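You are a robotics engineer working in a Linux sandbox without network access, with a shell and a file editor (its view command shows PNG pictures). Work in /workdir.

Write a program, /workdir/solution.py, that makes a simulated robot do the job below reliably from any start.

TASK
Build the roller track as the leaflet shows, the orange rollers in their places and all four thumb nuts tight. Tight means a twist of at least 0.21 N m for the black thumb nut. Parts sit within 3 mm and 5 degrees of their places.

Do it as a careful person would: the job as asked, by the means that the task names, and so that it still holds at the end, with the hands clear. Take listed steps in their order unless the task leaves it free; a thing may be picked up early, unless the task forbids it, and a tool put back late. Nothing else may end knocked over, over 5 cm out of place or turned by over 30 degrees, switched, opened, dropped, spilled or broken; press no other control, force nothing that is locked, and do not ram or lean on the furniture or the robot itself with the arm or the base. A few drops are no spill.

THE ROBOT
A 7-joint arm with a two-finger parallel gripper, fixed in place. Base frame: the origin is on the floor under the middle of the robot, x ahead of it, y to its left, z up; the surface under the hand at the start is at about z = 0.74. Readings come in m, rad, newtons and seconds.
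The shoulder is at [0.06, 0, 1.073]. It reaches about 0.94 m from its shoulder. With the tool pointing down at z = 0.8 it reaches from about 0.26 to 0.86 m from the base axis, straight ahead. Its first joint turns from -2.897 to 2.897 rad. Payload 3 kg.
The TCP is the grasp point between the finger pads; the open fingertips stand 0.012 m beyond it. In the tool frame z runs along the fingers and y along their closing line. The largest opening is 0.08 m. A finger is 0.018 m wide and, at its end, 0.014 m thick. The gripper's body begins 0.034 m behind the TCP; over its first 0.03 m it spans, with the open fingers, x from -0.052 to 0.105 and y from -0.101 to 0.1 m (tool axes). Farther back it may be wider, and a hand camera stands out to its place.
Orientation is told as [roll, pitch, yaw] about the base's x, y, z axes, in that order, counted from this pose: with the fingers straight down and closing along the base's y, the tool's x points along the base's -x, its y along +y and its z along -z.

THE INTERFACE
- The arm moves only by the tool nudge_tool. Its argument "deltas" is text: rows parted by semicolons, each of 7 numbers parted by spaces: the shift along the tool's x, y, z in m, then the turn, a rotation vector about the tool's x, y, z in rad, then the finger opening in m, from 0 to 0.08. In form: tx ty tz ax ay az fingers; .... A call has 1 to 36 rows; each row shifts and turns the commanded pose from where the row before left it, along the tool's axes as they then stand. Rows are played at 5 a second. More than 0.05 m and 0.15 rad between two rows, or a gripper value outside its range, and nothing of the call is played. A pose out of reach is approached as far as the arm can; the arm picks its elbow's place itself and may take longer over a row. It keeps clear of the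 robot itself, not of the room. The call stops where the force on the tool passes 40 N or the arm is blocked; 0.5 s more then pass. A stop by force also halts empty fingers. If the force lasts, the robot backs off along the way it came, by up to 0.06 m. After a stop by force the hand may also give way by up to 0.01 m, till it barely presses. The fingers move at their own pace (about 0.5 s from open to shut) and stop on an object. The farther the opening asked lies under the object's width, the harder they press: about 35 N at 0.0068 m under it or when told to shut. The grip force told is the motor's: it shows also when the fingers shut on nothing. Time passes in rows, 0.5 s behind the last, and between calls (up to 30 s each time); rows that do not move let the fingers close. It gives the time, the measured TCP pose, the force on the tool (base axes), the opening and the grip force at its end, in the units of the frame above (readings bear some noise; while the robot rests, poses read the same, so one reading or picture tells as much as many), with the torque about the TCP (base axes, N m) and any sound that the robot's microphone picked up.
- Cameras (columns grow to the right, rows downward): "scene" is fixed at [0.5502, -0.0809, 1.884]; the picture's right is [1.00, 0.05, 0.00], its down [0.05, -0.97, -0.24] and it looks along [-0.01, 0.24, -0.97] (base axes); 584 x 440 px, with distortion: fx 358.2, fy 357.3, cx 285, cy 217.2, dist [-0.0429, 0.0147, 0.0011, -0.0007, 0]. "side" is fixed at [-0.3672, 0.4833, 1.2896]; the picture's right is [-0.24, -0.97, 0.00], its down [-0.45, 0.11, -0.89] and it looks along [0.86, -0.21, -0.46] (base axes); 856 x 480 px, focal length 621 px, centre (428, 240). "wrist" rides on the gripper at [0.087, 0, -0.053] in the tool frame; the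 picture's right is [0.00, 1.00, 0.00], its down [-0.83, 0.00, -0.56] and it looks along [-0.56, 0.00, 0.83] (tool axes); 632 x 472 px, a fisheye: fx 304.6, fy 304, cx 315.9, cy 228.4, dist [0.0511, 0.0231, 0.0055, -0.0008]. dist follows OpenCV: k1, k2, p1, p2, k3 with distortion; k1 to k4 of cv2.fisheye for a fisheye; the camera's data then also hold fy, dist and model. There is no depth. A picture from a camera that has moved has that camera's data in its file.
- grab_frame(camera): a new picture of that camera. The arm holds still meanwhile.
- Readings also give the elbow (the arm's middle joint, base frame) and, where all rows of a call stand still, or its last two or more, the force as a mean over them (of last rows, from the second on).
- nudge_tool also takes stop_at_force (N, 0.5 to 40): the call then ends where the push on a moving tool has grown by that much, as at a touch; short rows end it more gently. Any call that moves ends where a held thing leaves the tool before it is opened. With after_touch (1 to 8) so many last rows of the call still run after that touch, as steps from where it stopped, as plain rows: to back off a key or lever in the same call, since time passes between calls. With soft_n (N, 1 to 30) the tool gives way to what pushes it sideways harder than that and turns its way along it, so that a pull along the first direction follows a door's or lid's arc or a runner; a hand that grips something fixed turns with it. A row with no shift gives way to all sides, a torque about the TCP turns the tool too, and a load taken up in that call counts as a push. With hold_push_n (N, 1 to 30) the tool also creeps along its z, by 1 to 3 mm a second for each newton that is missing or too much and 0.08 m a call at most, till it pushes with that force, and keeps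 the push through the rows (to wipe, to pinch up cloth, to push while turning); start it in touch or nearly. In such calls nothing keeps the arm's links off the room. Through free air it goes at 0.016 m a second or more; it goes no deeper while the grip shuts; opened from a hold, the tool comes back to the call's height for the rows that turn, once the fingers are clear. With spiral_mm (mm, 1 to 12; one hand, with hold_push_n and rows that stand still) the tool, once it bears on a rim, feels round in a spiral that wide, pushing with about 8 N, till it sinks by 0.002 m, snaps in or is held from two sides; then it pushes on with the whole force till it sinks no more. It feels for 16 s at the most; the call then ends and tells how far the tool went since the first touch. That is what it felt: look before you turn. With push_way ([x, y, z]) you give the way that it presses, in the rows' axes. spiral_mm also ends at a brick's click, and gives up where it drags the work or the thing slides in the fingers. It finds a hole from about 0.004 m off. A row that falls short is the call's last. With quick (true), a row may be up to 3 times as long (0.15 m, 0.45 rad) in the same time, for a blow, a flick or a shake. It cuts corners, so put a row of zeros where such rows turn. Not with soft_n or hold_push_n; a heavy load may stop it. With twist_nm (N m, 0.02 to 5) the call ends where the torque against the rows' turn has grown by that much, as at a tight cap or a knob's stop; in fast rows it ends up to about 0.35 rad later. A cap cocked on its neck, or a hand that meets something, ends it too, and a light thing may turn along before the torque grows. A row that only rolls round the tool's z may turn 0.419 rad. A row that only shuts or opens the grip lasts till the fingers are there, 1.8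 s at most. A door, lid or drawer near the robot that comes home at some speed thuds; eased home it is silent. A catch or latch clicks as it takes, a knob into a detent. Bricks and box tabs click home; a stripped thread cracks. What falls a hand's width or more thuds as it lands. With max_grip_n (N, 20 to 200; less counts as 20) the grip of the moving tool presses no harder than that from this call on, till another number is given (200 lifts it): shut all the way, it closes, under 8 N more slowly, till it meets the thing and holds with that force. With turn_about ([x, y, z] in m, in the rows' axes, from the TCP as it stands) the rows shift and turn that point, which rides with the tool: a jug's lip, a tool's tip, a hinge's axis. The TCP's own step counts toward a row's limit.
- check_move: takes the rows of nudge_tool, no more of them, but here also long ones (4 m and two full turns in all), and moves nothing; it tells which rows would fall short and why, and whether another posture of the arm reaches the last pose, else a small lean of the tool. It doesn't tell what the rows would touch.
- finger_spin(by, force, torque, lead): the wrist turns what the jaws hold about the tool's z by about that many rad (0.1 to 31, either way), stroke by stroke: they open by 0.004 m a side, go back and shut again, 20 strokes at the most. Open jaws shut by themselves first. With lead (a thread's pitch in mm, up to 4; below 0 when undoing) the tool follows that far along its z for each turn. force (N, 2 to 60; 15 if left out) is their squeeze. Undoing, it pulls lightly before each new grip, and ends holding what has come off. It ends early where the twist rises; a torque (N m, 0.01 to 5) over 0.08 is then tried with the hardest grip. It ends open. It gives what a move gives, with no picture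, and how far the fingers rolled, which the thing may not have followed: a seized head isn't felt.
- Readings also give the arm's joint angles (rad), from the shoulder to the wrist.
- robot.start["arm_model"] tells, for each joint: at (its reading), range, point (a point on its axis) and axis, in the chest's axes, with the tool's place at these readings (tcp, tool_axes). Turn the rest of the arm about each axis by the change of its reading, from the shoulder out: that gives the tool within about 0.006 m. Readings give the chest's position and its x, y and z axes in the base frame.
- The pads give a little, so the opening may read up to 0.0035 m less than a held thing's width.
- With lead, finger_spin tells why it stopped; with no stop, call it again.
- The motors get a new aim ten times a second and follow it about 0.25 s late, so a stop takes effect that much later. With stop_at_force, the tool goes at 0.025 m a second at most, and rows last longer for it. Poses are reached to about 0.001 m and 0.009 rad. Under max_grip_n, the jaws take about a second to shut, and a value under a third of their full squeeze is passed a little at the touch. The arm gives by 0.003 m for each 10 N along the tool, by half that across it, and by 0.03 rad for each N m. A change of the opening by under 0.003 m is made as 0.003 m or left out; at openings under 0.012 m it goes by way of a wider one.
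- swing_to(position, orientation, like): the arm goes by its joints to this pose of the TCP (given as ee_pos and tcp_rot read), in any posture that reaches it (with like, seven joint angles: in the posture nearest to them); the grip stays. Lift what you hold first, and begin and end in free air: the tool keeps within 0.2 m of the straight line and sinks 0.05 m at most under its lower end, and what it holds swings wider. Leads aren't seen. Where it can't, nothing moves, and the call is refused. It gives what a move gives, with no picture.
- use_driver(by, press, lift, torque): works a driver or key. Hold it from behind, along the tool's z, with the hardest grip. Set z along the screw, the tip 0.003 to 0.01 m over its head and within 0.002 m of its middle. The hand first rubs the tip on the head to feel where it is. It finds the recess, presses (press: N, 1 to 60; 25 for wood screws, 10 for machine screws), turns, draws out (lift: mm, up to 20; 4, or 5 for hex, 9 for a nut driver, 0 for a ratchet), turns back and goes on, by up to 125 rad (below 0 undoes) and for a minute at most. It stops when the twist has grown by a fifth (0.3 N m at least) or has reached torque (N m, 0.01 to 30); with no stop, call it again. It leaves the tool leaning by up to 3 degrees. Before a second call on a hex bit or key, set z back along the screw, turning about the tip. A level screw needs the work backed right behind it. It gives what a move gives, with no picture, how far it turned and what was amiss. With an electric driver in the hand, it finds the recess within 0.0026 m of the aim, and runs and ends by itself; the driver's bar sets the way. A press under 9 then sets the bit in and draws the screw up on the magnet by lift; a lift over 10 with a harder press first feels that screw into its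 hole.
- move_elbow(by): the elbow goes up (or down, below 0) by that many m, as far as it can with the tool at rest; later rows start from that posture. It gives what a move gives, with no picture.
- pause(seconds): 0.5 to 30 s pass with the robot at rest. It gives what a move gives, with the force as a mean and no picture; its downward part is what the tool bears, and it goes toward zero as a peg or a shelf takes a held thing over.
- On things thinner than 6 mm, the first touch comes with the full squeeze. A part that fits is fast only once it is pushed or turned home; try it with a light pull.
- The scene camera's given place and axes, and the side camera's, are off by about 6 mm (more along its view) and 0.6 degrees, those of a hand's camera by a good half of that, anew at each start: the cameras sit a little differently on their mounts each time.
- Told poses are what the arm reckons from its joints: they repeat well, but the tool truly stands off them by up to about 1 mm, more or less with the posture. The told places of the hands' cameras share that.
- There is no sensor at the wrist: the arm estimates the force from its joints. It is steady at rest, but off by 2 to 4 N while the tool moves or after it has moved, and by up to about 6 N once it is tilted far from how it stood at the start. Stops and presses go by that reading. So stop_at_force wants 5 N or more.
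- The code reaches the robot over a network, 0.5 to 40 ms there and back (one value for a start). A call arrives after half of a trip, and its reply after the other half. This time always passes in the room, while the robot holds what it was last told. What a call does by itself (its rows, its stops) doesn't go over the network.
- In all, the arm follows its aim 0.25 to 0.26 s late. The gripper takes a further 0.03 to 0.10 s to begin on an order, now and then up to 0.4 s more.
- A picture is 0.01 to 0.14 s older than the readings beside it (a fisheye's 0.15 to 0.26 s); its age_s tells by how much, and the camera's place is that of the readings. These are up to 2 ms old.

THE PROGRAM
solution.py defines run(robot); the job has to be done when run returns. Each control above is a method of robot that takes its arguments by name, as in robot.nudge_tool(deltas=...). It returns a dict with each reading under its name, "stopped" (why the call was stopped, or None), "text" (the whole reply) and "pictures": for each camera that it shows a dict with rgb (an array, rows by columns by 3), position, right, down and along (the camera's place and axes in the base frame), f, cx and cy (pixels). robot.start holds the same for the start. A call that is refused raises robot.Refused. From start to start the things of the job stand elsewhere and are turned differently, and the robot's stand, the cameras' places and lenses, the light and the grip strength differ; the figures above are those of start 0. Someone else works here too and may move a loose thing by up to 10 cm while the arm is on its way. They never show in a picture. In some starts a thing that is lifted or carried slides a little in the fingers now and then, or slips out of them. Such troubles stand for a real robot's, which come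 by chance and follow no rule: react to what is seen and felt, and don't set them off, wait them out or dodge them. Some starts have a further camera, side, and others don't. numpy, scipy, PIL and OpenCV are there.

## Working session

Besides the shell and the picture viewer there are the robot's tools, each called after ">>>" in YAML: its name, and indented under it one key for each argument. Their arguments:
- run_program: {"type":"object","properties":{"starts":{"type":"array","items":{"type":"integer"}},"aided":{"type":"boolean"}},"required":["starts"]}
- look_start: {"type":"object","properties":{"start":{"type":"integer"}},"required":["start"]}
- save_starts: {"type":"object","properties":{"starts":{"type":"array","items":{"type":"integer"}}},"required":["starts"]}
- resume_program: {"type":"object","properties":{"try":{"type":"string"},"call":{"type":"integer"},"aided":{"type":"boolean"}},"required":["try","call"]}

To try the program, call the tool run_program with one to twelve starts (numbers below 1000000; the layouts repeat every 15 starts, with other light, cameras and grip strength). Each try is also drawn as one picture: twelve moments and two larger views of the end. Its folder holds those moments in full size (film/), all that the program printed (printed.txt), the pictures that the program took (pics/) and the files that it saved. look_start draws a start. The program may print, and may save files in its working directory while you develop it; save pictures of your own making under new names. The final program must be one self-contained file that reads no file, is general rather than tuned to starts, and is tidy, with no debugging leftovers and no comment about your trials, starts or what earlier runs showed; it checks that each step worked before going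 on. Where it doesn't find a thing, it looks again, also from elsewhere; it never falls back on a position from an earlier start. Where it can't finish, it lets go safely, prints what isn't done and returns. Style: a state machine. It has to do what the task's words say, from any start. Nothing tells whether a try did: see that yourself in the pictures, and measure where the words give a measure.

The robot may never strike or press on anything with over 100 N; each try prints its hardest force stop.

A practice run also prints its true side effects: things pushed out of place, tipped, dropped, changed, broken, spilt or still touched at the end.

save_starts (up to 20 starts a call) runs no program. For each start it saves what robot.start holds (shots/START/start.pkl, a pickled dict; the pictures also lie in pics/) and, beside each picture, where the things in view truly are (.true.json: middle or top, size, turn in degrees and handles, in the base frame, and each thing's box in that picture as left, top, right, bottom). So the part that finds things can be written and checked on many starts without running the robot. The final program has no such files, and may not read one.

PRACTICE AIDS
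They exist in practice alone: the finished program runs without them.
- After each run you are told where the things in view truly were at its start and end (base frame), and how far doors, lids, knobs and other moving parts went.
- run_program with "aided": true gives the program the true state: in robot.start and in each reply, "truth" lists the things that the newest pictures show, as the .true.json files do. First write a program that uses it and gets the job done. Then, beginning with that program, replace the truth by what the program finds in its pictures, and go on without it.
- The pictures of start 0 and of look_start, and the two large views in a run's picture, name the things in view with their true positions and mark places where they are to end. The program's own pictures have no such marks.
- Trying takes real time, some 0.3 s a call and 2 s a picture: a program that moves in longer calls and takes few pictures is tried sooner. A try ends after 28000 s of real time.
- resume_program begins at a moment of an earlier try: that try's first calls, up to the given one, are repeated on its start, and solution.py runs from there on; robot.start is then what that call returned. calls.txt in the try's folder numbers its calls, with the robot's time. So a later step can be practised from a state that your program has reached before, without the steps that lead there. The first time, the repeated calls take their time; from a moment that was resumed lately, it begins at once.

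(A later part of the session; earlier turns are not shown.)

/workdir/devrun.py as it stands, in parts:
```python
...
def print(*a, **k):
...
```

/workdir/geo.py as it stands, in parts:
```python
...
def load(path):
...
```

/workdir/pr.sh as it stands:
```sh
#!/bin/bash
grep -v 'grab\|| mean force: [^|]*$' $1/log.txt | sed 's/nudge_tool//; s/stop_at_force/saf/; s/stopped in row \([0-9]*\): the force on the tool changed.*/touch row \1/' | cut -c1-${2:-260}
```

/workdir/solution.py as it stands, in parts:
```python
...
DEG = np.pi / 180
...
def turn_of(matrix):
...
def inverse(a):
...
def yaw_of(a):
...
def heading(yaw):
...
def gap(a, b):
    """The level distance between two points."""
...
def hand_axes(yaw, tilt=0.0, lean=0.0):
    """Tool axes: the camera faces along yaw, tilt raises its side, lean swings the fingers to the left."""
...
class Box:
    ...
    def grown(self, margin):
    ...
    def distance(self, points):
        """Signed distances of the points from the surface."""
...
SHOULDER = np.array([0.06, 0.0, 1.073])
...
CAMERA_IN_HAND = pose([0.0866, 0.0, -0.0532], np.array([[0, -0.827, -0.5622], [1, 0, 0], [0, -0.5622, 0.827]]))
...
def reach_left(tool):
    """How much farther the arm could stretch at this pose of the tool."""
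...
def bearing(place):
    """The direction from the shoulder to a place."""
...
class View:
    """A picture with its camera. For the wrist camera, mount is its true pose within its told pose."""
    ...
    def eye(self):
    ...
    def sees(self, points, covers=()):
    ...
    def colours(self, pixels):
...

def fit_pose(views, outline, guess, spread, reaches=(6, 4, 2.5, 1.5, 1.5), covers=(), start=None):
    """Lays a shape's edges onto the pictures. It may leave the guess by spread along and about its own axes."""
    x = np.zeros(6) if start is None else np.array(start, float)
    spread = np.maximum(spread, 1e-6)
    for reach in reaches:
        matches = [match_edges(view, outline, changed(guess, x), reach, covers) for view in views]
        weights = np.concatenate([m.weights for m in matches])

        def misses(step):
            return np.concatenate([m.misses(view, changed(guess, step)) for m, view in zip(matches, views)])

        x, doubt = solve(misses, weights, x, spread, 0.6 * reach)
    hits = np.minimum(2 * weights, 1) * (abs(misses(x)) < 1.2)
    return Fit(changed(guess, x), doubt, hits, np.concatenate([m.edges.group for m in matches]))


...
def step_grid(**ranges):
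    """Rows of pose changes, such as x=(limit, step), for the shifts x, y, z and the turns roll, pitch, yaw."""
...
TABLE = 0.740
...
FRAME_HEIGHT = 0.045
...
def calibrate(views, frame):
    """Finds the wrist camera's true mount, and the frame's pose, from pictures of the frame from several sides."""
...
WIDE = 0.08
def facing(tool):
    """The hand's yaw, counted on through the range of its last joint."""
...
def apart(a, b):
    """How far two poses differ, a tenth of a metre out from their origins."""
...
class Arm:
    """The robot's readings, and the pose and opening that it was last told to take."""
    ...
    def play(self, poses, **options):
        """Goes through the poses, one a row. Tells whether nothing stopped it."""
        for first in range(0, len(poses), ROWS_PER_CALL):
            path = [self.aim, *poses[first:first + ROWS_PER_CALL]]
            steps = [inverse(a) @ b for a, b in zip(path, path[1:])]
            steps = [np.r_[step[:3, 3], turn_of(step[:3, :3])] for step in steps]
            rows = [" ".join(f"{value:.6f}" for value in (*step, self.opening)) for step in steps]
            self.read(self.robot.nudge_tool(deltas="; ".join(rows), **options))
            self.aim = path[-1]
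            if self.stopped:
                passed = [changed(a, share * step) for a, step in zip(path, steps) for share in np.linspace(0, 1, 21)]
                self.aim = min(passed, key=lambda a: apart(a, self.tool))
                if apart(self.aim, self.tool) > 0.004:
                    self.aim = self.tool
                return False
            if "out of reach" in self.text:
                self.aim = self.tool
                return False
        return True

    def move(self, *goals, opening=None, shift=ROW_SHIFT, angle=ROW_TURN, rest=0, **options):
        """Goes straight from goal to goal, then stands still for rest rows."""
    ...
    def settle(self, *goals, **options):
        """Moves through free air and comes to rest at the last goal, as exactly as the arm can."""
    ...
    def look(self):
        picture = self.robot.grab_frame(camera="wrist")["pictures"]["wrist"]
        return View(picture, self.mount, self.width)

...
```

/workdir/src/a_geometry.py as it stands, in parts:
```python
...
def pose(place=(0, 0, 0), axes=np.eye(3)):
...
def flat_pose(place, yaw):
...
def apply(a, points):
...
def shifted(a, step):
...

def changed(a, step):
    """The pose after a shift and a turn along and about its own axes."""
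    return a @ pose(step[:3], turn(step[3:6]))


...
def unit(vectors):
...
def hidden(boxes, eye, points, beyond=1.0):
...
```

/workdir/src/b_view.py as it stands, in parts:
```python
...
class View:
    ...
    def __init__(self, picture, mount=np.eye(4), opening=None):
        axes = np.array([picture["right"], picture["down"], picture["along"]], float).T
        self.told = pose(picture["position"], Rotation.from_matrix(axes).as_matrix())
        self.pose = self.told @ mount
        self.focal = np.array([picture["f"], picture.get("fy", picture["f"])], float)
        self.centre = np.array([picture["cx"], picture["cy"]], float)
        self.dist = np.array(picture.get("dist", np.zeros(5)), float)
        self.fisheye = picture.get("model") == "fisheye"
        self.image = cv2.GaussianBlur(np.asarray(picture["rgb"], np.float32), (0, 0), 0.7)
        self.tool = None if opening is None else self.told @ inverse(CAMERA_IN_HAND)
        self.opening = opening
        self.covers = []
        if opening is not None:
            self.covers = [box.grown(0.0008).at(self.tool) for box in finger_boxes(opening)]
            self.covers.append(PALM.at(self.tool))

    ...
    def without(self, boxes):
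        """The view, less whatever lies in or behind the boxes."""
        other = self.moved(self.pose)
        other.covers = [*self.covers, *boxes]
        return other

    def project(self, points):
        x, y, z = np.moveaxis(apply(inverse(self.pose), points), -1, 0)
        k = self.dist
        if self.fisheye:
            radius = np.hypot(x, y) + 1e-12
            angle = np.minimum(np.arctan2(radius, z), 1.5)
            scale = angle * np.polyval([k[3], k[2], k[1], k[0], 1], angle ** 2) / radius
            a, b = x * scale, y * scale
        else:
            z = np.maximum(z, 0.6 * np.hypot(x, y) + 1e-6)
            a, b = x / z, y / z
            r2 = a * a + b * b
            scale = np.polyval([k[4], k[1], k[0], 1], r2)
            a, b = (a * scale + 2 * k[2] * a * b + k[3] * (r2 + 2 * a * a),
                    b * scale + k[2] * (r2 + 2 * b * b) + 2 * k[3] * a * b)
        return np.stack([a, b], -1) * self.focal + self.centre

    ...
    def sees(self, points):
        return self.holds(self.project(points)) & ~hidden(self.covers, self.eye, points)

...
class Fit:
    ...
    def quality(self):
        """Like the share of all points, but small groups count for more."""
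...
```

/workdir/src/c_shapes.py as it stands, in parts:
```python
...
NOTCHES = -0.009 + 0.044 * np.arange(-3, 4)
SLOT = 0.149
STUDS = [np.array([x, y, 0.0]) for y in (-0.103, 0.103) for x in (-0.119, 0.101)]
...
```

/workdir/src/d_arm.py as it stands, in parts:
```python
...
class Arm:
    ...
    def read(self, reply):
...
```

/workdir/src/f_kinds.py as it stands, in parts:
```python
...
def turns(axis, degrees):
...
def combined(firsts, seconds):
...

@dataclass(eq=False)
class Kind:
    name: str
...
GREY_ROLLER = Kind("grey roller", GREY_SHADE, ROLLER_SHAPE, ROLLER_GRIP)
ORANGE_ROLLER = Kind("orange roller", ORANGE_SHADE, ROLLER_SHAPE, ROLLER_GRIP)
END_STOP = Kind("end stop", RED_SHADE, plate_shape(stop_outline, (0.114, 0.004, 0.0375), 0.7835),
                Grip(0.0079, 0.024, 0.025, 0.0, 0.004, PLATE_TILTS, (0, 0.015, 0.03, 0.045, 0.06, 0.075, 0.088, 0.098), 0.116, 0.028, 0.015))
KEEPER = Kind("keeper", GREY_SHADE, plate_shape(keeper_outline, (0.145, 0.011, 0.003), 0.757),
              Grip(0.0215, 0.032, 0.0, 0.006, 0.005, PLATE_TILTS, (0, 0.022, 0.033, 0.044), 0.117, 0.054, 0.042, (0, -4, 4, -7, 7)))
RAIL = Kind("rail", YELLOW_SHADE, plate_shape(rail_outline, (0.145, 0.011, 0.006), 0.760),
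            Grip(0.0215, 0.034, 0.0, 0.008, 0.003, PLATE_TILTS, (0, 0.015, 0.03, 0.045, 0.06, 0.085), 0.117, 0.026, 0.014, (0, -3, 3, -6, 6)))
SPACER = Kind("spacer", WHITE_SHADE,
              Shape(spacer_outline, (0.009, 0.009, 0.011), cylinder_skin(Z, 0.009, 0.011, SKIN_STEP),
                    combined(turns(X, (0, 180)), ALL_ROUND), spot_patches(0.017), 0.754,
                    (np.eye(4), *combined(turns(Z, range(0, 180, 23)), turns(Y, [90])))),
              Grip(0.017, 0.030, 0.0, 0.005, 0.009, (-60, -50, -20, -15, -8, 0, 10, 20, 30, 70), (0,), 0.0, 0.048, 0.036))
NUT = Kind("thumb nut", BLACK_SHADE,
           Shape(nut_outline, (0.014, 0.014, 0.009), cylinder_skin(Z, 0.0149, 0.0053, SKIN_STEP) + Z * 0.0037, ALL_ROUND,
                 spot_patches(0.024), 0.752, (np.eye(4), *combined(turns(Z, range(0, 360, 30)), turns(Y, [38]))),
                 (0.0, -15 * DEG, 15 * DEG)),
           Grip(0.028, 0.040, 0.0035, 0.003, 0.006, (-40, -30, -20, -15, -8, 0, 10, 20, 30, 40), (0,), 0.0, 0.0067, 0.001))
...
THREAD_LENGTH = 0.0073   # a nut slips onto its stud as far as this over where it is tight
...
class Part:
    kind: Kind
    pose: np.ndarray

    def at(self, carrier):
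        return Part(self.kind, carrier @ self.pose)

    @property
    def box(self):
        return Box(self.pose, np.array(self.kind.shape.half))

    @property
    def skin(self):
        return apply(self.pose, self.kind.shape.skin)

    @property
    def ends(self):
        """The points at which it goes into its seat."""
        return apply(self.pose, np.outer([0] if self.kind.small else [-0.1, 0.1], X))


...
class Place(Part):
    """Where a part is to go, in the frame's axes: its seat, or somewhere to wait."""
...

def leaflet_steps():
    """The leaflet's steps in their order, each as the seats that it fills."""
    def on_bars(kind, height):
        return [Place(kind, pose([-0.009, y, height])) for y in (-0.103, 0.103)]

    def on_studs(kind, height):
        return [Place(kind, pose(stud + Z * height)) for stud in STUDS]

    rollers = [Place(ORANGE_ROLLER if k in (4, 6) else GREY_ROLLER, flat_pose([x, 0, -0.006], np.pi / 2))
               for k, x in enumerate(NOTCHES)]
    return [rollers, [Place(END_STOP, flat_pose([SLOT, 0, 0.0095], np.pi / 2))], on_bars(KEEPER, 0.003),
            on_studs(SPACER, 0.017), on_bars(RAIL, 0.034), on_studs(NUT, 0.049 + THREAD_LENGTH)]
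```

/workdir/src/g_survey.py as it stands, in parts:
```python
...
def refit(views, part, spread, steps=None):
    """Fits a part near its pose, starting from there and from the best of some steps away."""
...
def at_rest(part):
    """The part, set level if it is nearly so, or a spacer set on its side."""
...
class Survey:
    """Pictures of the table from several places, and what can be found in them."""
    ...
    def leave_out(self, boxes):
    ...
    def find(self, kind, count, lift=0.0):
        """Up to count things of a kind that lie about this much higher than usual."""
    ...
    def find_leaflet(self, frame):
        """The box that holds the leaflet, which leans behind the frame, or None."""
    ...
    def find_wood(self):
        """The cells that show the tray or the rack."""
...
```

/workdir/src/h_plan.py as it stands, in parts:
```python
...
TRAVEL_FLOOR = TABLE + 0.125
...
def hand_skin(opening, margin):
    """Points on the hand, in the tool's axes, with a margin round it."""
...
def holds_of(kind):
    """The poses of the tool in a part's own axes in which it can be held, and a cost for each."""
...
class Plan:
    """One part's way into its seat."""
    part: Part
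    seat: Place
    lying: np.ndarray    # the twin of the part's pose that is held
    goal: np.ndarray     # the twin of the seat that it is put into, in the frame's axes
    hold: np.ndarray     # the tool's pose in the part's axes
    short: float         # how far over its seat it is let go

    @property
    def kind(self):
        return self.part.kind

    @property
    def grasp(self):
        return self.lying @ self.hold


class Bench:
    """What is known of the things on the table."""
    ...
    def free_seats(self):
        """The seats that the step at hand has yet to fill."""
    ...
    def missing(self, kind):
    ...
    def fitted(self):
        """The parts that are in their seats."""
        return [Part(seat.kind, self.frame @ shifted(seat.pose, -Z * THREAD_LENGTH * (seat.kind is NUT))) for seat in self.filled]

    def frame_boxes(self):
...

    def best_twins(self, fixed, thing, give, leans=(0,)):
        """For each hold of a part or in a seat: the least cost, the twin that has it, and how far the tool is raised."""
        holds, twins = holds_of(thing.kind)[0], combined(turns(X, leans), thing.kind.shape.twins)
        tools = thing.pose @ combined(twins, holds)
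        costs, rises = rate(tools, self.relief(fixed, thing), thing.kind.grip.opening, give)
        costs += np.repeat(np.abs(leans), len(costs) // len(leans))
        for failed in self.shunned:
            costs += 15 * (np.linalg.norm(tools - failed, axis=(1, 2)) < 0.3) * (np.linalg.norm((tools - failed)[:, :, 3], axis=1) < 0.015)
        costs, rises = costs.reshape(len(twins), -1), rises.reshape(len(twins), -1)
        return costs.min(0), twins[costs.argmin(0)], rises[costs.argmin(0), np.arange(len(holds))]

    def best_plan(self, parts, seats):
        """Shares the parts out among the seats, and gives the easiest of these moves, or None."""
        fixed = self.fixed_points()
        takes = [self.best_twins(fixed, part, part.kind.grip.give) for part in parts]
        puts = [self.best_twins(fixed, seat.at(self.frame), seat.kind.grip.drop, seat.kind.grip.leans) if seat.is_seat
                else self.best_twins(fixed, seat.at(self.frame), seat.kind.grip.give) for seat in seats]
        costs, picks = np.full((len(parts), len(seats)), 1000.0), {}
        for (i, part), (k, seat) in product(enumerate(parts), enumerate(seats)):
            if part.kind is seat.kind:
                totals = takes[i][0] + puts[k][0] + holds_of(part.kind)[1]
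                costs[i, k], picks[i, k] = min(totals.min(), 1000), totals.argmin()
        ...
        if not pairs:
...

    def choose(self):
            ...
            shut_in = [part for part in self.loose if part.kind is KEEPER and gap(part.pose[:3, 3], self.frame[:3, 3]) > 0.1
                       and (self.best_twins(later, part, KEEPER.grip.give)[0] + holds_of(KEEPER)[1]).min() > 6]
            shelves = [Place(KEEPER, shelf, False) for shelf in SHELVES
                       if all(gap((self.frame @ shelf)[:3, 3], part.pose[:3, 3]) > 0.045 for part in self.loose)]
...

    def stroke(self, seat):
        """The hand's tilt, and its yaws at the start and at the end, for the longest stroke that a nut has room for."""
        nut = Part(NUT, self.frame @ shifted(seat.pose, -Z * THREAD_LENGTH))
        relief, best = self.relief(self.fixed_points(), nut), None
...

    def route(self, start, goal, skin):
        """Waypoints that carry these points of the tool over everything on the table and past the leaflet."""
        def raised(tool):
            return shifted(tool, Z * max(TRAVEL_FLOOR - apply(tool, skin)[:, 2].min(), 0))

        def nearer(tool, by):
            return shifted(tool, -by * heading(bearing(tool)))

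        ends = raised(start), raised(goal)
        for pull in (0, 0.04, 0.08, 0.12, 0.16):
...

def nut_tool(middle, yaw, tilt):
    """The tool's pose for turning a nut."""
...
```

View /workdir/start0/pics/000_wrist.png

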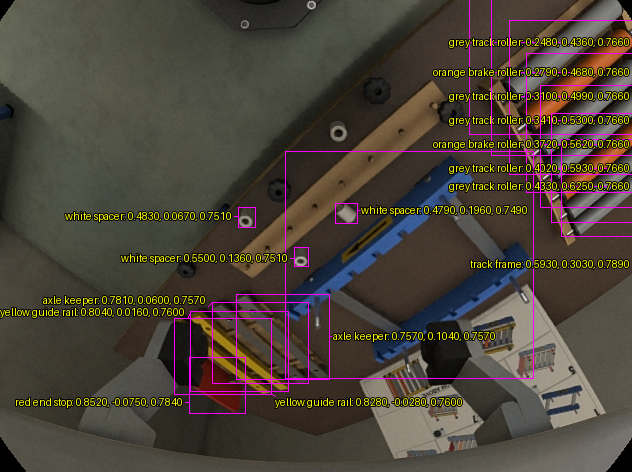

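View /workdir/start0/pics/000_scene.png

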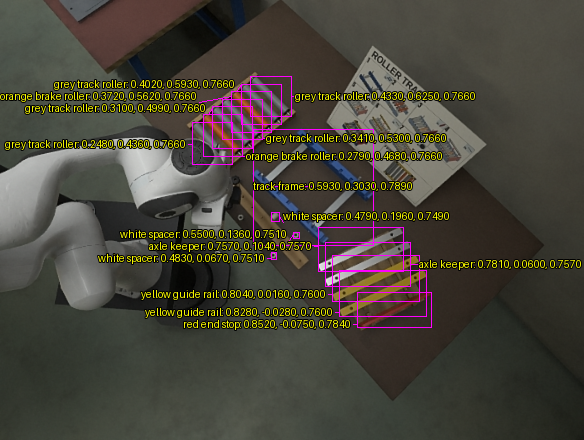

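```bash
cd /workdir && python3 - <<'E'
import re
def sub(f,a,b,n=1):
    s=open(f).read(); assert s.count(a)>=1,(f,a); open(f,'w').write(s.replace(a,b) if n==0 else s.replace(a,b,n))
sub('src/a_geometry.py','''def changed(a, step):''','''def raised(a, by):
    return shifted(a, Z * by)


def changed(a, step):''')
sub('src/b_view.py','''        self.opening = opening
        self.covers = []
''','''        self.covers = []      # boxes whose whole part of the picture is left out
        self.blockers = []    # boxes that hide what lies behind them
''')
sub('src/b_view.py','''    def project(self, points):''','''    def behind(self, boxes):
        """The view, less whatever the boxes hide."""
        other = copy.copy(self)
        other.blockers = [*self.blockers, *boxes]
        return other

    def project(self, points):''')
sub('src/b_view.py','''~hidden(self.covers, self.eye, points)''','''~hidden(self.covers + self.blockers, self.eye, points)''')
sub('src/b_view.py','''"""The view, less whatever lies in or behind the boxes."""''','''"""The view, less the parts of its picture that show the boxes."""''')
sub('src/h_plan.py','''        def raised(tool):
            return shifted(tool, Z * max(TRAVEL_FLOOR - apply(tool, skin)[:, 2].min(), 0))

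''','')
sub('src/h_plan.py','ends = raised(start), raised(goal)','ends = aloft(start, skin), aloft(goal, skin)')
sub('src/h_plan.py','''def nut_tool(''','''def aloft(tool, skin):
    """The tool's pose, raised till these points of it are over everything that lies on the table."""
    return raised(tool, max(TRAVEL_FLOOR - apply(tool, skin)[:, 2].min(), 0))


def way_out(tool):
    """The steepest way up that keeps the open fingers off the thing between them."""
    return unit(Z - tool[2, 1] * tool[:3, 1])


def nut_tool(''')
sub('src/h_plan.py','''    def best_twins(self, fixed, thing, give, leans=(0,)):
        """For each hold of a part or in a seat: the least cost, the twin that has it, and how far the tool is raised."""
        holds, twins = holds_of(thing.kind)[0], combined(turns(X, leans), thing.kind.shape.twins)
''','''    def best_twins(self, fixed, thing, holds):
        """For each hold of a part or in a seat: the least cost, the twin that has it, and how far the tool is raised."""
        grip = thing.kind.grip
        give, leans = (grip.drop, grip.leans) if thing.is_seat else (grip.give, (0,))
        twins = combined(turns(X, leans), thing.kind.shape.twins)
''')
sub('src/h_plan.py','thing.kind.grip.opening, give)','grip.opening, give)')
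sub('src/h_plan.py','''        takes = [self.best_twins(fixed, part, part.kind.grip.give) for part in parts]
        puts = [self.best_twins(fixed, seat.at(self.frame), seat.kind.grip.drop, seat.kind.grip.leans) if seat.is_seat
                else self.best_twins(fixed, seat.at(self.frame), seat.kind.grip.give) for seat in seats]
''','''        takes = [self.best_twins(fixed, part, holds_of(part.kind)[0]) for part in parts]
        puts = [self.best_twins(fixed, seat.at(self.frame), holds_of(seat.kind)[0]) for seat in seats]
''')
sub('src/h_plan.py','self.best_twins(later, part, KEEPER.grip.give)[0]','self.best_twins(later, part, holds_of(KEEPER)[0])[0]')
sub('src/h_plan.py','Place(KEEPER, shelf, False)','Part(KEEPER, shelf)')
sub('src/h_plan.py','    seat: Place\n','    seat: Part           # in the frame\'s axes\n')
sub('src/h_plan.py','''self.frame @ shifted(seat.pose, -Z * THREAD_LENGTH * (seat.kind is NUT)))''','''self.frame @ raised(seat.pose, -THREAD_LENGTH * (seat.kind is NUT)))''')
sub('src/h_plan.py','self.frame @ shifted(seat.pose, -Z * THREAD_LENGTH))','self.frame @ raised(seat.pose, -THREAD_LENGTH))')
sub('src/f_kinds.py','''    pose: np.ndarray

    def at(self, carrier):
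        return Part(self.kind, carrier @ self.pose)
''','''    pose: np.ndarray
    is_seat: bool = False    # it stands for the place where such a part is to go

    def at(self, carrier):
        return Part(self.kind, carrier @ self.pose, self.is_seat)
''')
s=open('src/f_kinds.py').read()
s=s[:s.index('@dataclass(eq=False)\nclass Place')]+'''def leaflet_steps():
    """The leaflet's steps in their order, each as the seats that it fills, in the frame's axes."""
    def on_bars(kind, height):
        return [Part(kind, pose([-0.009, y, height]), True) for y in (-0.103, 0.103)]

    def on_studs(kind, height):
        return [Part(kind, pose(stud + Z * height), True) for stud in STUDS]

    rollers = [Part(ORANGE_ROLLER if k in (4, 6) else GREY_ROLLER, flat_pose([x, 0, -0.006], np.pi / 2), True)
               for k, x in enumerate(NOTCHES)]
    return [rollers, [Part(END_STOP, flat_pose([SLOT, 0, 0.0095], np.pi / 2), True)], on_bars(KEEPER, 0.003),
            on_studs(SPACER, 0.017), on_bars(RAIL, 0.034), on_studs(NUT, 0.049 + THREAD_LENGTH)]

'''
open('src/f_kinds.py','w').write(s)
E
OMP_NUM_THREADS=1 python3 t19.py 0 1 11; python3 - <<'E'
import pickle
d=pickle.load(open('/workdir/shots/0/start.pkl','rb'))
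print({k:(v if k not in('pictures','arm_model','text') else '...') for k,v in d.items()}); print({k:v for k,v in d['pictures']['scene'].items() if k!='rgb'})
E
```

```text
0 15s or o-0 t-0 z770|0 r99 L1|0 r99 L4 s0; gr o59 t15 z770|15 r99 L2|15 r99 L4 s0; gr o-0 t-0 z769|0 r72 L4|0 r99 L1 s0; or o-1 t15 z769|15 r99 L1|15 r90 L4 s0; gr o-0 t-0 z769|0 r99 L4|0 r99 L1 s0; gr o-0 t-0 z770|0 r99 L1|0 r99 L1 s0; gr o-0 t-0 z770|0 r99 L4|0 r99 L1 s0; en o30 t-0 z809|0 r33 L4|0 r99 L4 s0; ke o33 t-0 z763|0 r99 L4|0 r85 L4 s12; ke o45 t-10 z763|10 r17 L4|10 r99 L4 s13; sp o-0 t-0 z756|0 r99 L4|0 r99 L4 s7; sp o-0 t-0 z756|0 r99 L4|0 r59 L4 s7; sp o2 t-20 z758|20 r99 L4|20 r99 L4 s5; sp o-10 t70 z760|20 r99 L4|70 r99 L3 s0; ra o30 t-0 z770|0 r58 L4|0 r89 L4 s0; ra o30 t-0 z769|0 r82 L4|0 r99 L4 s0; th o-0 t-0 z755|0 r99 L4|0 r61 L4 s0 [0 4.2]; th o-0 t-0 z755|0 r99 L4|0 r99 L4 s0 [0 4.2]; th o-0 t-0 z755|0 r99 L4|0 r99 L4 s0 [0 4.2]; th o-0 t-0 z763|0 r99 L4|0 r99 L4 s0 [0 4.2]
1 13s or o-0 t-0 z769|0 r38 L1|0 r92 L4 s0; gr o-0 t-0 z769|0 r81 L1|0 r99 L4 s0; or o11 t15 z769|15 r99 L1|15 r29 L4 s0; gr o-0 t-0 z768|0 r99 L4|0 r99 L1 s0; gr o-0 t-0 z769|0 r99 L4|0 r82 L1 s0; gr o41 t-10 z769|11 r20 L1|10 r99 L4 s0; gr o26 t-10 z769|22 r15 L4|10 r99 L1 s0; en o98 t-28 z809|28 r14 L4|28 r99 L4 s0; ke o33 t-0 z763|0 r99 L4|0 r99 L4 s12; ke o33 t-0 z763|0 r74 L4|4 r17 L4 s15; sp o1 t-8 z756|8 r99 L4|8 r99 L4 s8; sp o1 t-15 z757|15 r99 L4|15 r99 L4 s6; sp o2 t-20 z761|20 r99 L3|20 r24 L4 s2; sp o10 t-50 z760|40 r99 L4|50 r58 L1 s0; ra o30 t-0 z769|0 r33 L4|0 r99 L4 s0; ra o61 t-10 z768|10 r22 L4|10 r18 L4 s0; th o-0 t-0 z756|0 r99 L4|0 r99 L4 s0 [0 4.2]; th o0 t-8 z758|19 r99 L4|8 r33 L4 s0 [0 4.2]; th o-1 t30 z759|30 r99 L4|30 r25 L4 s0 [-18 2.1]; th o-1 t30 z760|30 r99 L3|30 r69 L4 s0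 [0 4.2]
11 12s gr o-0 t-0 z770|0 r99 L1|0 r99 L4 s0; or o-1 t15 z769|15 r99 L1|15 r54 L4 s0; gr o-1 t15 z770|15 r36 L1|15 r53 L4 s0; gr o-0 t-0 z770|0 r99 L4|0 r99 L1 s0; or o-0 t-0 z768|0 r30 L1|0 r99 L1 s0; gr o26 t-10 z769|10 r21 L1|10 r99 L1 s0; gr o41 t-20 z769|22 r24 L4|20 r99 L1 s0; en o30 t-0 z809|0 r93 L4|0 r99 L4 s0; ke o33 t-0 z763|0 r99 L4|0 r19 L4 s41; ke o46 t-20 z763|20 r99 L3|20 r99 L4 s14; sp o-0 t-0 z765|0 r99 L4|0 r99 L4 s7; sp o-0 t-0 z757|0 r99 L4|0 r99 L4 s7; sp o1 t-8 z757|8 r99 L4|8 r38 L4 s8; sp o1 t-8 z756|8 r99 L4|8 r40 L4 s8; ra o30 t-0 z770|0 r99 L4|0 r99 L4 s0; ra o30 t-0 z768|0 r99 L4|0 r22 L3 s0; th o-0 t-0 z756|0 r99 L4|0 r99 L4 s0 [0 4.2]; th o-0 t-0 z755|0 r99 L4|0 r99 L4 s0 [0 4.2]; th o4 t-30 z760|13 r99 L4|30 r98 L4 s0 [-10 2.7]; th o-1 t30 z759|30 r99 L4|30 r48 L4 s0 [0 4.2]
{'stopped': None, 'text': '...', 'time_s': 0.0, 'ee_pos': [0.3642, 0.157, 1.0326], 'tcp_rot': [0.0, 0.0, 0.002], 'force': [0.0, 0.0, 0.0], 'wrist_torque': [0.0, 0.0, 0.0], 'width': 0.0799, 'grasp_force': 0.0, 'joint angles': [0.456, -0.609, 0.021, 2.754, 0.014, 0.995, 0.464], 'elbow': [-0.042, -0.0481, 1.379], 'chest position': [0.0001, 0.0001, 1.0729], 'chest axes': [[1.0, 0.0, 0.0], [0.0, 1.0, 0.0], [0.0, 0.0, 1.0]], 'pictures': '...', 'arm_model': '...'}
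{'position': array([ 0.5502, -0.0809,  1.884 ]), 'right': array([0.9986, 0.052 , 0.    ]), 'down': array([ 0.0506, -0.9706, -0.2354]), 'along': array([-0.0122,  0.2351, -0.9719]), 'f': 358.2, 'cx': 285.0, 'cy': 217.2, 'fy': 357.3, 'dist': array([-0.0429,  0.0147,  0.0011, -0.0007,  0.    ]), 'model': 'radial', 'age_s': 0.063}
```

```bash
cd /workdir && cat > src/i_measure.py <<'E'


# ------------------------------------------------------------------ measuring with the wrist camera

# Places for the camera: along the frame and out from it, the height over the table, and the turn in degrees.
SURVEY_SPOTS = [*[(along, -0.18, 0.36, 0) for along in (0.38, 0.19, 0, -0.19, -0.38)], (-0.36, -0.04, 0.34, 0),
                (-0.15, -0.03, 0.28, 90), (0, -0.12, 0.26, 0), (0.15, -0.03, 0.28, -90), (0.36, -0.04, 0.34, 0)]
LONG_STEPS = step_grid(x=(0.009, 0.003), y=(0.008, 0.002), yaw=(3 * DEG, 1.5 * DEG))
SMALL_STEPS = step_grid(x=(0.008, 0.002), y=(0.008, 0.002), z=(0.002, 0.002))


def viewpoint(eye, yaw):
    """The tool's pose that brings the camera to a place, or as near to it as the arm goes."""
    axes = hand_axes(yaw, 12 * DEG)
    tool = pose(eye - axes @ CAMERA_IN_HAND[:3, 3], axes)
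    while reach_left(tool) < 0.015:
        tool = shifted(tool, -0.01 * heading(bearing(tool)))
    while gap(tool[:3, 3], SHOULDER) < 0.3:
        tool = shifted(tool, 0.01 * heading(bearing(tool)))
    return tool


def survey_poses(frame, start, number):
    """A round of viewpoints that begins on the side of start. Each round differs from the one before."""
    out = frame[:3, 1] * np.sign(frame[:3, 1] @ (frame[:3, 3] - SHOULDER))
    side = np.sign((start[:3, 3] - frame[:3, 3]) @ np.cross(Z, out) + 1e-9)
    along = side * np.cross(Z, out)
    middle = frame[:3, 3] - Z * FRAME_HEIGHT + 0.05 * np.sin(2.4 * number) * along + 0.03 * np.sin(4.1 * number) * (out + Z)
    return [viewpoint(middle + a * along + b * out + height * Z, np.arctan2(out[1], out[0]) + side * angle * DEG)
            for a, b, height, angle in SURVEY_SPOTS]


def level_frame(frame):
    return flat_pose([*frame[:2, 3], TABLE + FRAME_HEIGHT], yaw_of(frame))


def table_colour(views, frame):
    """The colour of the table top, where it shows between the bars of the empty frame."""
    points = apply(frame, list(product((-0.07, -0.03, 0.01, 0.05), (-0.05, 0, 0.05), [-FRAME_HEIGHT])))
    return np.median(np.concatenate([view.colours(view.project(points)[None])[0][view.sees(points)] for view in views]), 0)


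def take_stock(bench, survey):
    """Finds the things round the frame, and the parts that are still to go in."""
    survey.leave_out([box.grown(0.002) for box in bench.frame_boxes() + [part.box for part in bench.fitted()]])
    bench.leaflet = survey.find_leaflet(bench.frame) or bench.leaflet
    survey.leave_out([bench.leaflet] if bench.leaflet else [])
    bench.boards = survey.find(BOARD, 1)
    bench.wood = survey.find_wood()
    for board in bench.boards:
        bench.wood = bench.wood[board.box.distance(bench.wood) > 0.008]
    bench.loose = []
    for kind in (END_STOP, RAIL, ORANGE_ROLLER, KEEPER, GREY_ROLLER, SPACER, NUT):
        found = survey.find(kind, bench.missing(kind))
        survey.leave_out([part.box for part in found])
        bench.loose += found


def fit_frame(views, frame):
    """The frame's pose as these pictures show it, or None if it isn't near where it was."""
    fit = fit_pose(views, frame_outline, frame, [0.003, 0.003, 0.0007, 0.003, 0.003, 0.01], (8, 5, 2.5, 1.5, 1.5))
    return fit.pose if fit.share() > 0.45 else None


def fit_lying(views, part):
    """The part as these pictures show it, or None if it isn't near where it was."""
    if part.kind.small:
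        fit = refit(views, part, [0.005, 0.005, 0.001, 0.05, 0.05, 0], SMALL_STEPS)
    else:
        fit = refit(views, part, [0.005, 0.005, 0.003, 0.005, 0.01, 0.03], LONG_STEPS)
    return at_rest(Part(part.kind, fit.pose)) if fit.quality() > 0.5 else None


def fit_held(view, held):
    """The part between the pads, in the tool's axes, or None. It may have slid or swung there."""
    part = held.at(view.tool)
    if part.kind.small:
        fit = refit([view], part, [0.003, 0.0007, 0.003, 0.01, 0.08, 0], step_grid(x=(0.006, 0.0015), z=(0.006, 0.0015)))
    else:
        steps = step_grid(x=(0.012, 0.003), z=(0.008, 0.002), pitch=(16 * DEG, 2 * DEG))
        pivot = inverse(held.pose)[:3, 3]
        steps[:, :3] += pivot - Rotation.from_rotvec(steps[:, 3:]).apply(pivot)
        fit = refit([view], part, [0.005, 0.0007, 0.005, 0.002, 0.05, 0.002], steps)
    return Part(part.kind, inverse(view.tool) @ fit.pose) if fit.quality() > 0.5 else None


def fit_seated(views, seat):
    """The part that lies in or near a seat, or None."""
    spread = [0.002, 0.002, 0.003, 0.05, 0.05, 0] if seat.kind.small else [0.002, 0.002, 0.004, 0.005, 0.04, 0.015]
    fit = refit(views, seat, spread, step_grid(x=(0.002, 0.002), y=(0.002, 0.002), z=(0.012, 0.002)))
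    return Part(seat.kind, fit.pose) if fit.quality() > 0.5 else None
E
cat > src/j_builder.py <<'E'


# ------------------------------------------------------------------ the state machine

class State(Enum):
    FIND_FRAME = auto()
    SURVEY = auto()
    CHOOSE = auto()
    INSPECT = auto()
    GRASP = auto()
    CARRY = auto()
    ALIGN = auto()
    INSERT = auto()
    RELEASE = auto()
    CHECK = auto()
    TIGHTEN = auto()
    PUT_BACK = auto()
    FINISH = auto()


MOST_SURVEYS, MOST_MOVES, MOST_TRIES = 12, 70, 6
TOUCH = 7.0          # N
TIGHT = 0.3          # N m
THREAD_TURN = 2 * np.pi * THREAD_LENGTH / THREAD_PITCH
NUDGES = 0.0012 * np.array([(0, 0, 0), (0, 0, 0), X, Y, -X, -Y])   # of the part's aim, try by try


class Builder:
    """Each state is a method that does its step, checks it, and returns the next state."""

    def __init__(self, robot):
        self.robot = robot
        self.arm = Arm(robot)
        self.bench = Bench(np.eye(4))
        self.table = None     # the colour of the table top
        self.plan = None
        self.held = None      # the part between the fingers, in the tool's axes
        self.target = None    # the pose that this part is to take
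        self.tight = []
        self.surveys = self.moves = self.tries = 0

    def run(self):
        state = State.FIND_FRAME
        try:
            while state is not State.FINISH:
                state = getattr(self, state.name.lower())()
        except self.robot.Refused as refusal:
            print("The robot refused a call:", refusal)
        self.finish()

    # ---- helpers

    def skin(self):
        """Points on the hand and on what it holds, in the tool's axes."""
        return np.concatenate([hand_skin(self.arm.width // 0.01 * 0.01 + 0.01, 0.0), *([self.held.skin[::11]] if self.held else [])])

    def travel(self, goal, **options):
        if apart(self.arm.aim, goal) < 0.02:
            return self.arm.settle(goal, **options)
        return self.arm.settle(*self.bench.route(self.arm.aim, goal, self.skin()), **options)

    def holding(self):
        return abs(self.arm.width - self.held.kind.grip.width) < 0.004

    def withdraw(self):
        """Opens the fingers and draws them off the part."""
        arm, self.held = self.arm, None
        arm.move(opening=self.plan.kind.grip.opening, rest=1)
        arm.move(shifted(arm.aim, 0.02 * way_out(arm.aim)), shift=0.01)
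        arm.settle(shifted(arm.aim, 0.045 * way_out(arm.aim)))

    def shun(self, tool):
        self.bench.shunned.append(tool)

    def lost(self):
        self.held = None
        self.arm.move(opening=self.plan.kind.grip.opening, rest=1)
        return State.SURVEY

    # ---- states

    def find_frame(self):
        pictures = self.robot.start["pictures"]
        found = find_frame([View(pictures["wrist"], opening=self.arm.width)]) if self.table is None else None
        for angle in (0, 40, -40, 80, -80, 20, -20):
            if found is None:
                yaw = angle * DEG
                self.travel(viewpoint(SHOULDER + 0.3 * heading(yaw) + 0.07 * Z, yaw), opening=WIDE)
                found = find_frame([self.arm.look()])
        if found is None:
            return State.FINISH
        self.bench.frame = level_frame(found.pose)
        return State.SURVEY

    def survey(self):
        arm, bench = self.arm, self.bench
        if self.surveys == MOST_SURVEYS:
            return State.FINISH
        views = []
        for spot in survey_poses(bench.frame, arm.tool, self.surveys):
            self.travel(spot)
            if arm.opening != WIDE:
                arm.move(opening=WIDE, rest=2)
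            views.append(arm.look())
        self.surveys += 1
        if self.table is None:
            mount, frame, share = calibrate(views, bench.frame)
            if share < 0.5:
                return State.FIND_FRAME
            arm.mount, views = mount, [view.moved(view.told @ mount) for view in views]
            self.table = table_colour(views, frame)
        else:
            frame = fit_frame([view.behind([part.box for part in bench.fitted()]) for view in views], bench.frame)
            if frame is None:
                return State.FIND_FRAME
        bench.frame = level_frame(frame)
        take_stock(bench, Survey(views, frame[:3, 3], self.table))
        return State.CHOOSE

    def choose(self):
        self.moves += 1
        if not self.bench.free_seats() or self.moves > MOST_MOVES:
            return State.FINISH
        self.plan, self.tries = self.bench.choose(), 0
        return State.INSPECT if self.plan else State.SURVEY

    def inspect(self):
        """Measures the part from right over it."""
        plan, bench = self.plan, self.bench
        others = bench.frame_boxes() + [part.box for part in bench.loose + bench.fitted() if part is not plan.part]
        for height in (0.075 if plan.kind.small else 0.06, 0.13):
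            if not self.travel(shifted(plan.grasp, height * way_out(plan.grasp)), opening=plan.kind.grip.opening):
                self.shun(plan.grasp)
                return State.CHOOSE
            part = fit_lying([self.arm.look().behind(others)], Part(plan.kind, plan.lying))
            if part:
                moved = np.linalg.norm(part.ends - Part(plan.kind, plan.lying).ends, axis=1).max()
                plan.part.pose = part.pose @ inverse(plan.lying) @ plan.part.pose
                plan.lying = part.pose
                return State.GRASP if moved < 0.006 else State.CHOOSE
        return State.SURVEY

    def grasp(self):
        arm, plan = self.arm, self.plan
        near = shifted(plan.grasp, 0.03 * way_out(plan.grasp))
        if arm.settle(near):
            arm.move(plan.grasp, stop_at_force=TOUCH + 1)
        if np.linalg.norm(arm.tool[:3, 3] - plan.grasp[:3, 3]) < 0.003:
            arm.move(opening=0.0, rest=1)
            self.held = Part(plan.kind, inverse(plan.hold))
            if self.holding():
                self.bench.loose.remove(plan.part)
                return State.CARRY
        self.shun(plan.grasp)
        self.withdraw()
        return State.CHOOSE

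    def carry(self):
        arm, plan = self.arm, self.plan
        self.target = self.bench.frame @ plan.goal
        arm.move(raised(arm.aim, 0.02), shift=0.01)
        if self.holding():
            arrived = self.travel(aloft(self.target @ plan.hold, self.skin()))
        if not self.holding():
            return self.lost()
        return State.ALIGN if arrived else State.PUT_BACK

    def measure(self):
        """Measures the held part and the frame in one picture. Tells whether both were found."""
        bench, view = self.bench, self.arm.look()
        held = fit_held(view, self.held)
        self.held = held or self.held
        frame = fit_frame([view.behind([part.box for part in [self.held.at(view.tool), *bench.fitted(), *bench.loose]])], bench.frame)
        if frame is not None:
            bench.frame = level_frame(frame)
            self.target = raised(bench.frame, frame[2, 3] - bench.frame[2, 3]) @ self.plan.goal
        return held is not None and frame is not None

    def over_target(self, height):
        """The tool's pose that has the held part this high over its target."""
        return raised(self.target, height) @ pose(NUDGES[self.tries]) @ inverse(self.held.pose)

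    def align(self):
        """Brings the part right over its seat, first from on high, then from close by."""
        entry = self.plan.kind.grip.entry
        for _ in range(2):
            seen = self.measure()
            if not self.holding():
                return self.lost()
            if not seen or not self.travel(self.over_target(entry + 0.006)):
                return State.PUT_BACK if self.holding() else self.lost()
        return State.INSERT

    def insert(self):
        arm, plan, grip = self.arm, self.plan, self.plan.kind.grip
        rest = plan.short + 0.0005
        arm.move(self.over_target(max(grip.entry - 0.010, rest)), shift=0.0025, stop_at_force=TOUCH)
        arm.move(rest=2)
        self.measure()
        if not self.holding():
            return self.lost()
        if self.held.at(arm.tool).ends[:, 2].max() - self.target[2, 3] < grip.entry - 0.002:
            left = self.held.at(arm.tool).pose[2, 3] - self.target[2, 3] - rest
            if left > 0.001 and grip.entry > 0.015:
                arm.move(raised(arm.aim, -left), shift=0.004, stop_at_force=TOUCH)
            return State.RELEASE
        arm.settle(raised(arm.aim, 0.02), shift=0.01)
        self.tries += 1
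        return State.ALIGN if self.tries < MOST_TRIES else State.PUT_BACK

    def release(self):
        self.withdraw()
        return State.CHECK

    def check(self):
        bench, seat = self.bench, self.plan.seat
        wanted = Part(seat.kind, self.target)
        part = fit_seated([self.arm.look()], wanted)
        if part is None:
            return State.SURVEY
        if not seat.is_seat or np.linalg.norm(part.ends - wanted.ends, axis=1).max() > 0.004:
            bench.loose.append(at_rest(part))
            return State.CHOOSE
        bench.filled.append(seat)
        return State.TIGHTEN if seat.kind is NUT else State.CHOOSE

    def tighten(self):
        """Runs the nut down stroke by stroke, till it has twice withstood the twist."""
        arm, seat = self.arm, self.plan.seat
        stroke = self.bench.stroke(seat)
        if stroke is None:
            return State.CHOOSE
        tilt, first, last = stroke
        middle, turned, stalls = (self.bench.frame @ seat.pose)[:3, 3], 0.0, 0

        def tools(start, end, step, done):
            lead = np.clip(done + np.linspace(0, start - end, int(abs(start - end) / step) + 2), 0, THREAD_TURN) / THREAD_TURN
            return [nut_tool(middle - Z * THREAD_LENGTH * share, yaw, tilt) for share, yaw in zip(lead, np.linspace(start, end, len(lead)))][1:]

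        begin = nut_tool(middle, first, tilt)
        if not (self.travel(shifted(begin, 0.035 * way_out(begin))) and arm.move(begin, stop_at_force=TOUCH + 1)):
            return State.CHOOSE
        while stalls < 2 and turned < 1.6 * THREAD_TURN:
            arm.move(opening=0.0, rest=1)
            through = arm.play(tools(first, last, 0.04 if stalls else 0.14, turned), twist_nm=TIGHT)
            end = facing(arm.tool)
            turned += first - end
            stalls = stalls + 1 if not through and (first - end < 0.8 or not stalls) else int(not through)
            arm.move(rest=3)
            arm.move(opening=NUT.grip.opening, rest=1)
            if stalls < 2:
                arm.play(tools(end, first, 0.4, turned) + [tools(end, first, 0.4, turned)[-1]], quick=True)
        self.withdraw()
        arm.look()
        if stalls == 2:
            self.tight.append(seat)
        return State.CHOOSE

    def put_back(self):
        """Lays the part down where it was taken from."""
        tool = self.plan.lying @ inverse(self.held.pose)
        self.shun(self.target @ self.plan.hold)
        if self.travel(raised(tool, 0.04)):
            self.arm.move(tool, shift=0.004, stop_at_force=TOUCH)
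        self.withdraw()
        return State.SURVEY

    def finish(self):
        if self.held:
            self.put_back()
        self.arm.settle(raised(aloft(self.arm.aim, self.skin()), 0.08))
        undone = [f"{seat.kind.name} not in place" for step in self.bench.steps for seat in step if seat not in self.bench.filled]
        undone += [f"{seat.kind.name} not tight" for seat in self.bench.filled if seat.kind is NUT and seat not in self.tight]
        print("Not done: " + ", ".join(undone) if undone else "The roller track is built, and its four thumb nuts are tight.")


def run(robot):
    Builder(robot).run()
E
cat > devrun.py <<'E'

# ---- development wrapper
import builtins as _b, pickle as _pk, time as _tm, traceback as _tb
np.set_printoptions(suppress=True, linewidth=200, precision=4)
_log = open('log.txt', 'w')
def print(*a, **k):
    _b.print(*a, **k, file=_log); _log.flush()
_D = dict(pics=0, calls=0, t=0, notes=[], snaps=[])
def note(*a):
    print('!!', *a); _D['notes'].append(' '.join(map(str, a)))
class Logged:
    def __init__(s, robot):
        s._r = robot; s.start = robot.start; s.Refused = robot.Refused; s.truth = robot.start.get('truth')
    def __getattr__(s, name):
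        f = getattr(s._r, name)
        def g(**k):
            _D['calls'] += 1; n = _D['calls']
            o = f(**k)
            if o.get('truth'): s.truth = o['truth']
            kk = ' '.join(f'{a}={b}' for a, b in k.items() if a != 'deltas')
            if name == 'grab_frame': _D['pics'] += 1; print(f'   #{n} grab {_D["pics"]}')
            elif 'ee_pos' in o:
                _D['t'] = o['time_s']
                print(f'   #{n}', name.replace('nudge_tool', ''), len(k.get('deltas', '').split(';')), kk, 't', o['time_s'], o['ee_pos'], o['tcp_rot'], 'F', o['force'], 'T', o['wrist_torque'], 'w', o['width'], o['grasp_force'], 'STOP' if o['stopped'] else '')
                extra = [l for l in o['text'].split('\n') if l and not l.startswith(('time_s', 'ee_pos', 'tcp_rot', 'force:', 'wrist_torque', 'width', 'grasp_force', 'joint', 'elbow', 'chest', 'truth', 'mean force'))]
                if extra: print('      |', ' | '.join(extra)[:400])
            else: print(f'   #{n} {name}', o['text'][:500])
            return o
        return g
def _diff(a, b):
    d = inverse(a) @ b
    return '[%s mm; %s deg]' % (' '.join('%.1f' % v for v in d[:3, 3] * 1e3), ' '.join('%.1f' % v for v in turn_of(d[:3, :3]) / DEG))
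def _spy(name):
    f = globals()[name]
    def g(views, thing, *a, **k):
        _D['last'] = None
        out = f(views, thing, *a, **k); fit = _D['last']
        ref = getattr(thing, 'pose', thing); vs = views if isinstance(views, list) else [views]
        if name == 'fit_held': ref = vs[0].tool @ ref
        if fit is not None:
            print('  ', name, 'OK' if out is not None else 'FAIL', 'q%.2f' % fit.quality(), 'n', [(int((fit.groups == k).sum()), round(fit.share(k), 2)) for k in np.unique(fit.groups)], _diff(ref, fit.pose), 'sd', np.round(fit.doubt[:3] * 1e3, 1))
            _D['snaps'].append(dict(fn=name, pic=_D['pics'], call=_D['calls'], kind=getattr(getattr(thing, 'kind', None), 'name', 'frame'), guess=ref, fit=fit.pose, q=fit.quality(), ok=out is not None,
                                    views=[dict(told=v.told, pose=v.pose, covers=[(b.pose, b.half) for b in v.covers], blockers=[(b.pose, b.half) for b in v.blockers]) for v in vs]))
            if out is None: _D['notes'].append(f'{name}-fail@{_D["pics"]}')
        return out
    globals()[name] = g
def _keep(name):
    f = globals()[name]
    def g(*a, **k):
        _D['last'] = out = f(*a, **k); return out
    globals()[name] = g
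for _n in ('fit_pose', 'refit'): _keep(_n)
for _n in ('fit_frame', 'fit_lying', 'fit_held', 'fit_seated'): _spy(_n)
_USUAL = dict(find_frame='SURVEY', survey='CHOOSE', choose='INSPECT FINISH', inspect='GRASP', grasp='CARRY', carry='ALIGN', align='INSERT', insert='RELEASE', release='CHECK', check='CHOOSE TIGHTEN', tighten='CHOOSE')
def _bench(b):
    seats = [s for st in b.steps for s in st]
    return dict(frame=b.frame, filled=[seats.index(s) for s in b.filled], loose=[(p.kind.name, p.pose) for p in b.loose], boards=[p.pose for p in b.boards],
                leaflet=b.leaflet and (b.leaflet.pose, b.leaflet.half), wood=b.wood.astype(np.float32), shunned=list(b.shunned))
def _state(name):
    f = getattr(Builder, name)
    def g(s):
        t0 = _tm.process_time(); print('==', name.upper(), s.plan.kind.name if s.plan and name not in ('choose', 'survey') else '')
        out = f(s); b = s.bench
        if out is not None and out.name not in _USUAL.get(name, ''): note(f'{name}>{out.name}', s.plan.kind.name if s.plan else '', f'@{_D["pics"]}')
        if name == 'survey':
            print('   mount', _diff(np.eye(4), s.arm.mount), 'frame', b.frame[:3, 3], yaw_of(b.frame) / DEG, 'cpu %.0f' % (_tm.process_time() - t0))
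            for p in b.loose: print('     ', p.kind.name, p.pose[:3, 3], 'yaw %.0f slant %.0f' % (yaw_of(p.pose) / DEG, np.arccos(min(1, p.pose[2, 2])) / DEG))
        if name in ('survey', 'choose'): _D['snaps'].append(dict(fn=name, pic=_D['pics'], call=_D['calls'], bench=_bench(b), mount=s.arm.mount, table=s.table))
        if name == 'choose' and out.name == 'INSPECT':
            p = s.plan; print('   plan', p.kind.name, 'from', p.lying[:3, 3], 'to', p.goal[:3, 3], 'offset %.0f tilt %.0f short %.0f' % (-p.hold[0, 3] * 1e3, np.arctan2(-p.hold[0, 2], -p.hold[2, 2]) / DEG, p.short * 1e3))
            if _D.get('until') and _D['until'](s): raise KeyboardInterrupt
        return out
    setattr(Builder, name, g)
for _s in State: _state(_s.name.lower())
def run(robot):
    b = Builder(Logged(robot))
    try: b.run()
    except KeyboardInterrupt: note('until')
    except Exception: print(_tb.format_exc()); note('CRASH', _tb.format_exc()[-300:])
    _pk.dump(_D['snaps'], open('snaps.pkl', 'wb'))
    _b.print(f"filled {len(b.bench.filled)} tight {len(b.tight)} t {_D['t']} pics {_D['pics']} cpu {_tm.process_time():.0f};", '; '.join(_D['notes'])[:700])
E
cat > mk.sh <<'E'
#!/bin/bash
# development build: program + dev wrapper (+ extras)
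cat src/[a-y]_*.py devrun.py "$@" > solution.py
E
cat > ex/u1.py <<'E'
_D['until'] = lambda s: s.surveys > 3 or s.moves > 30
E
./mk.sh ex/u1.py && python3 -c "import ast;ast.parse(open('solution.py').read())"; python3 -m pyflakes solution.py 2>&1 | head
```

```text
python3.13: No module named pyflakes
```

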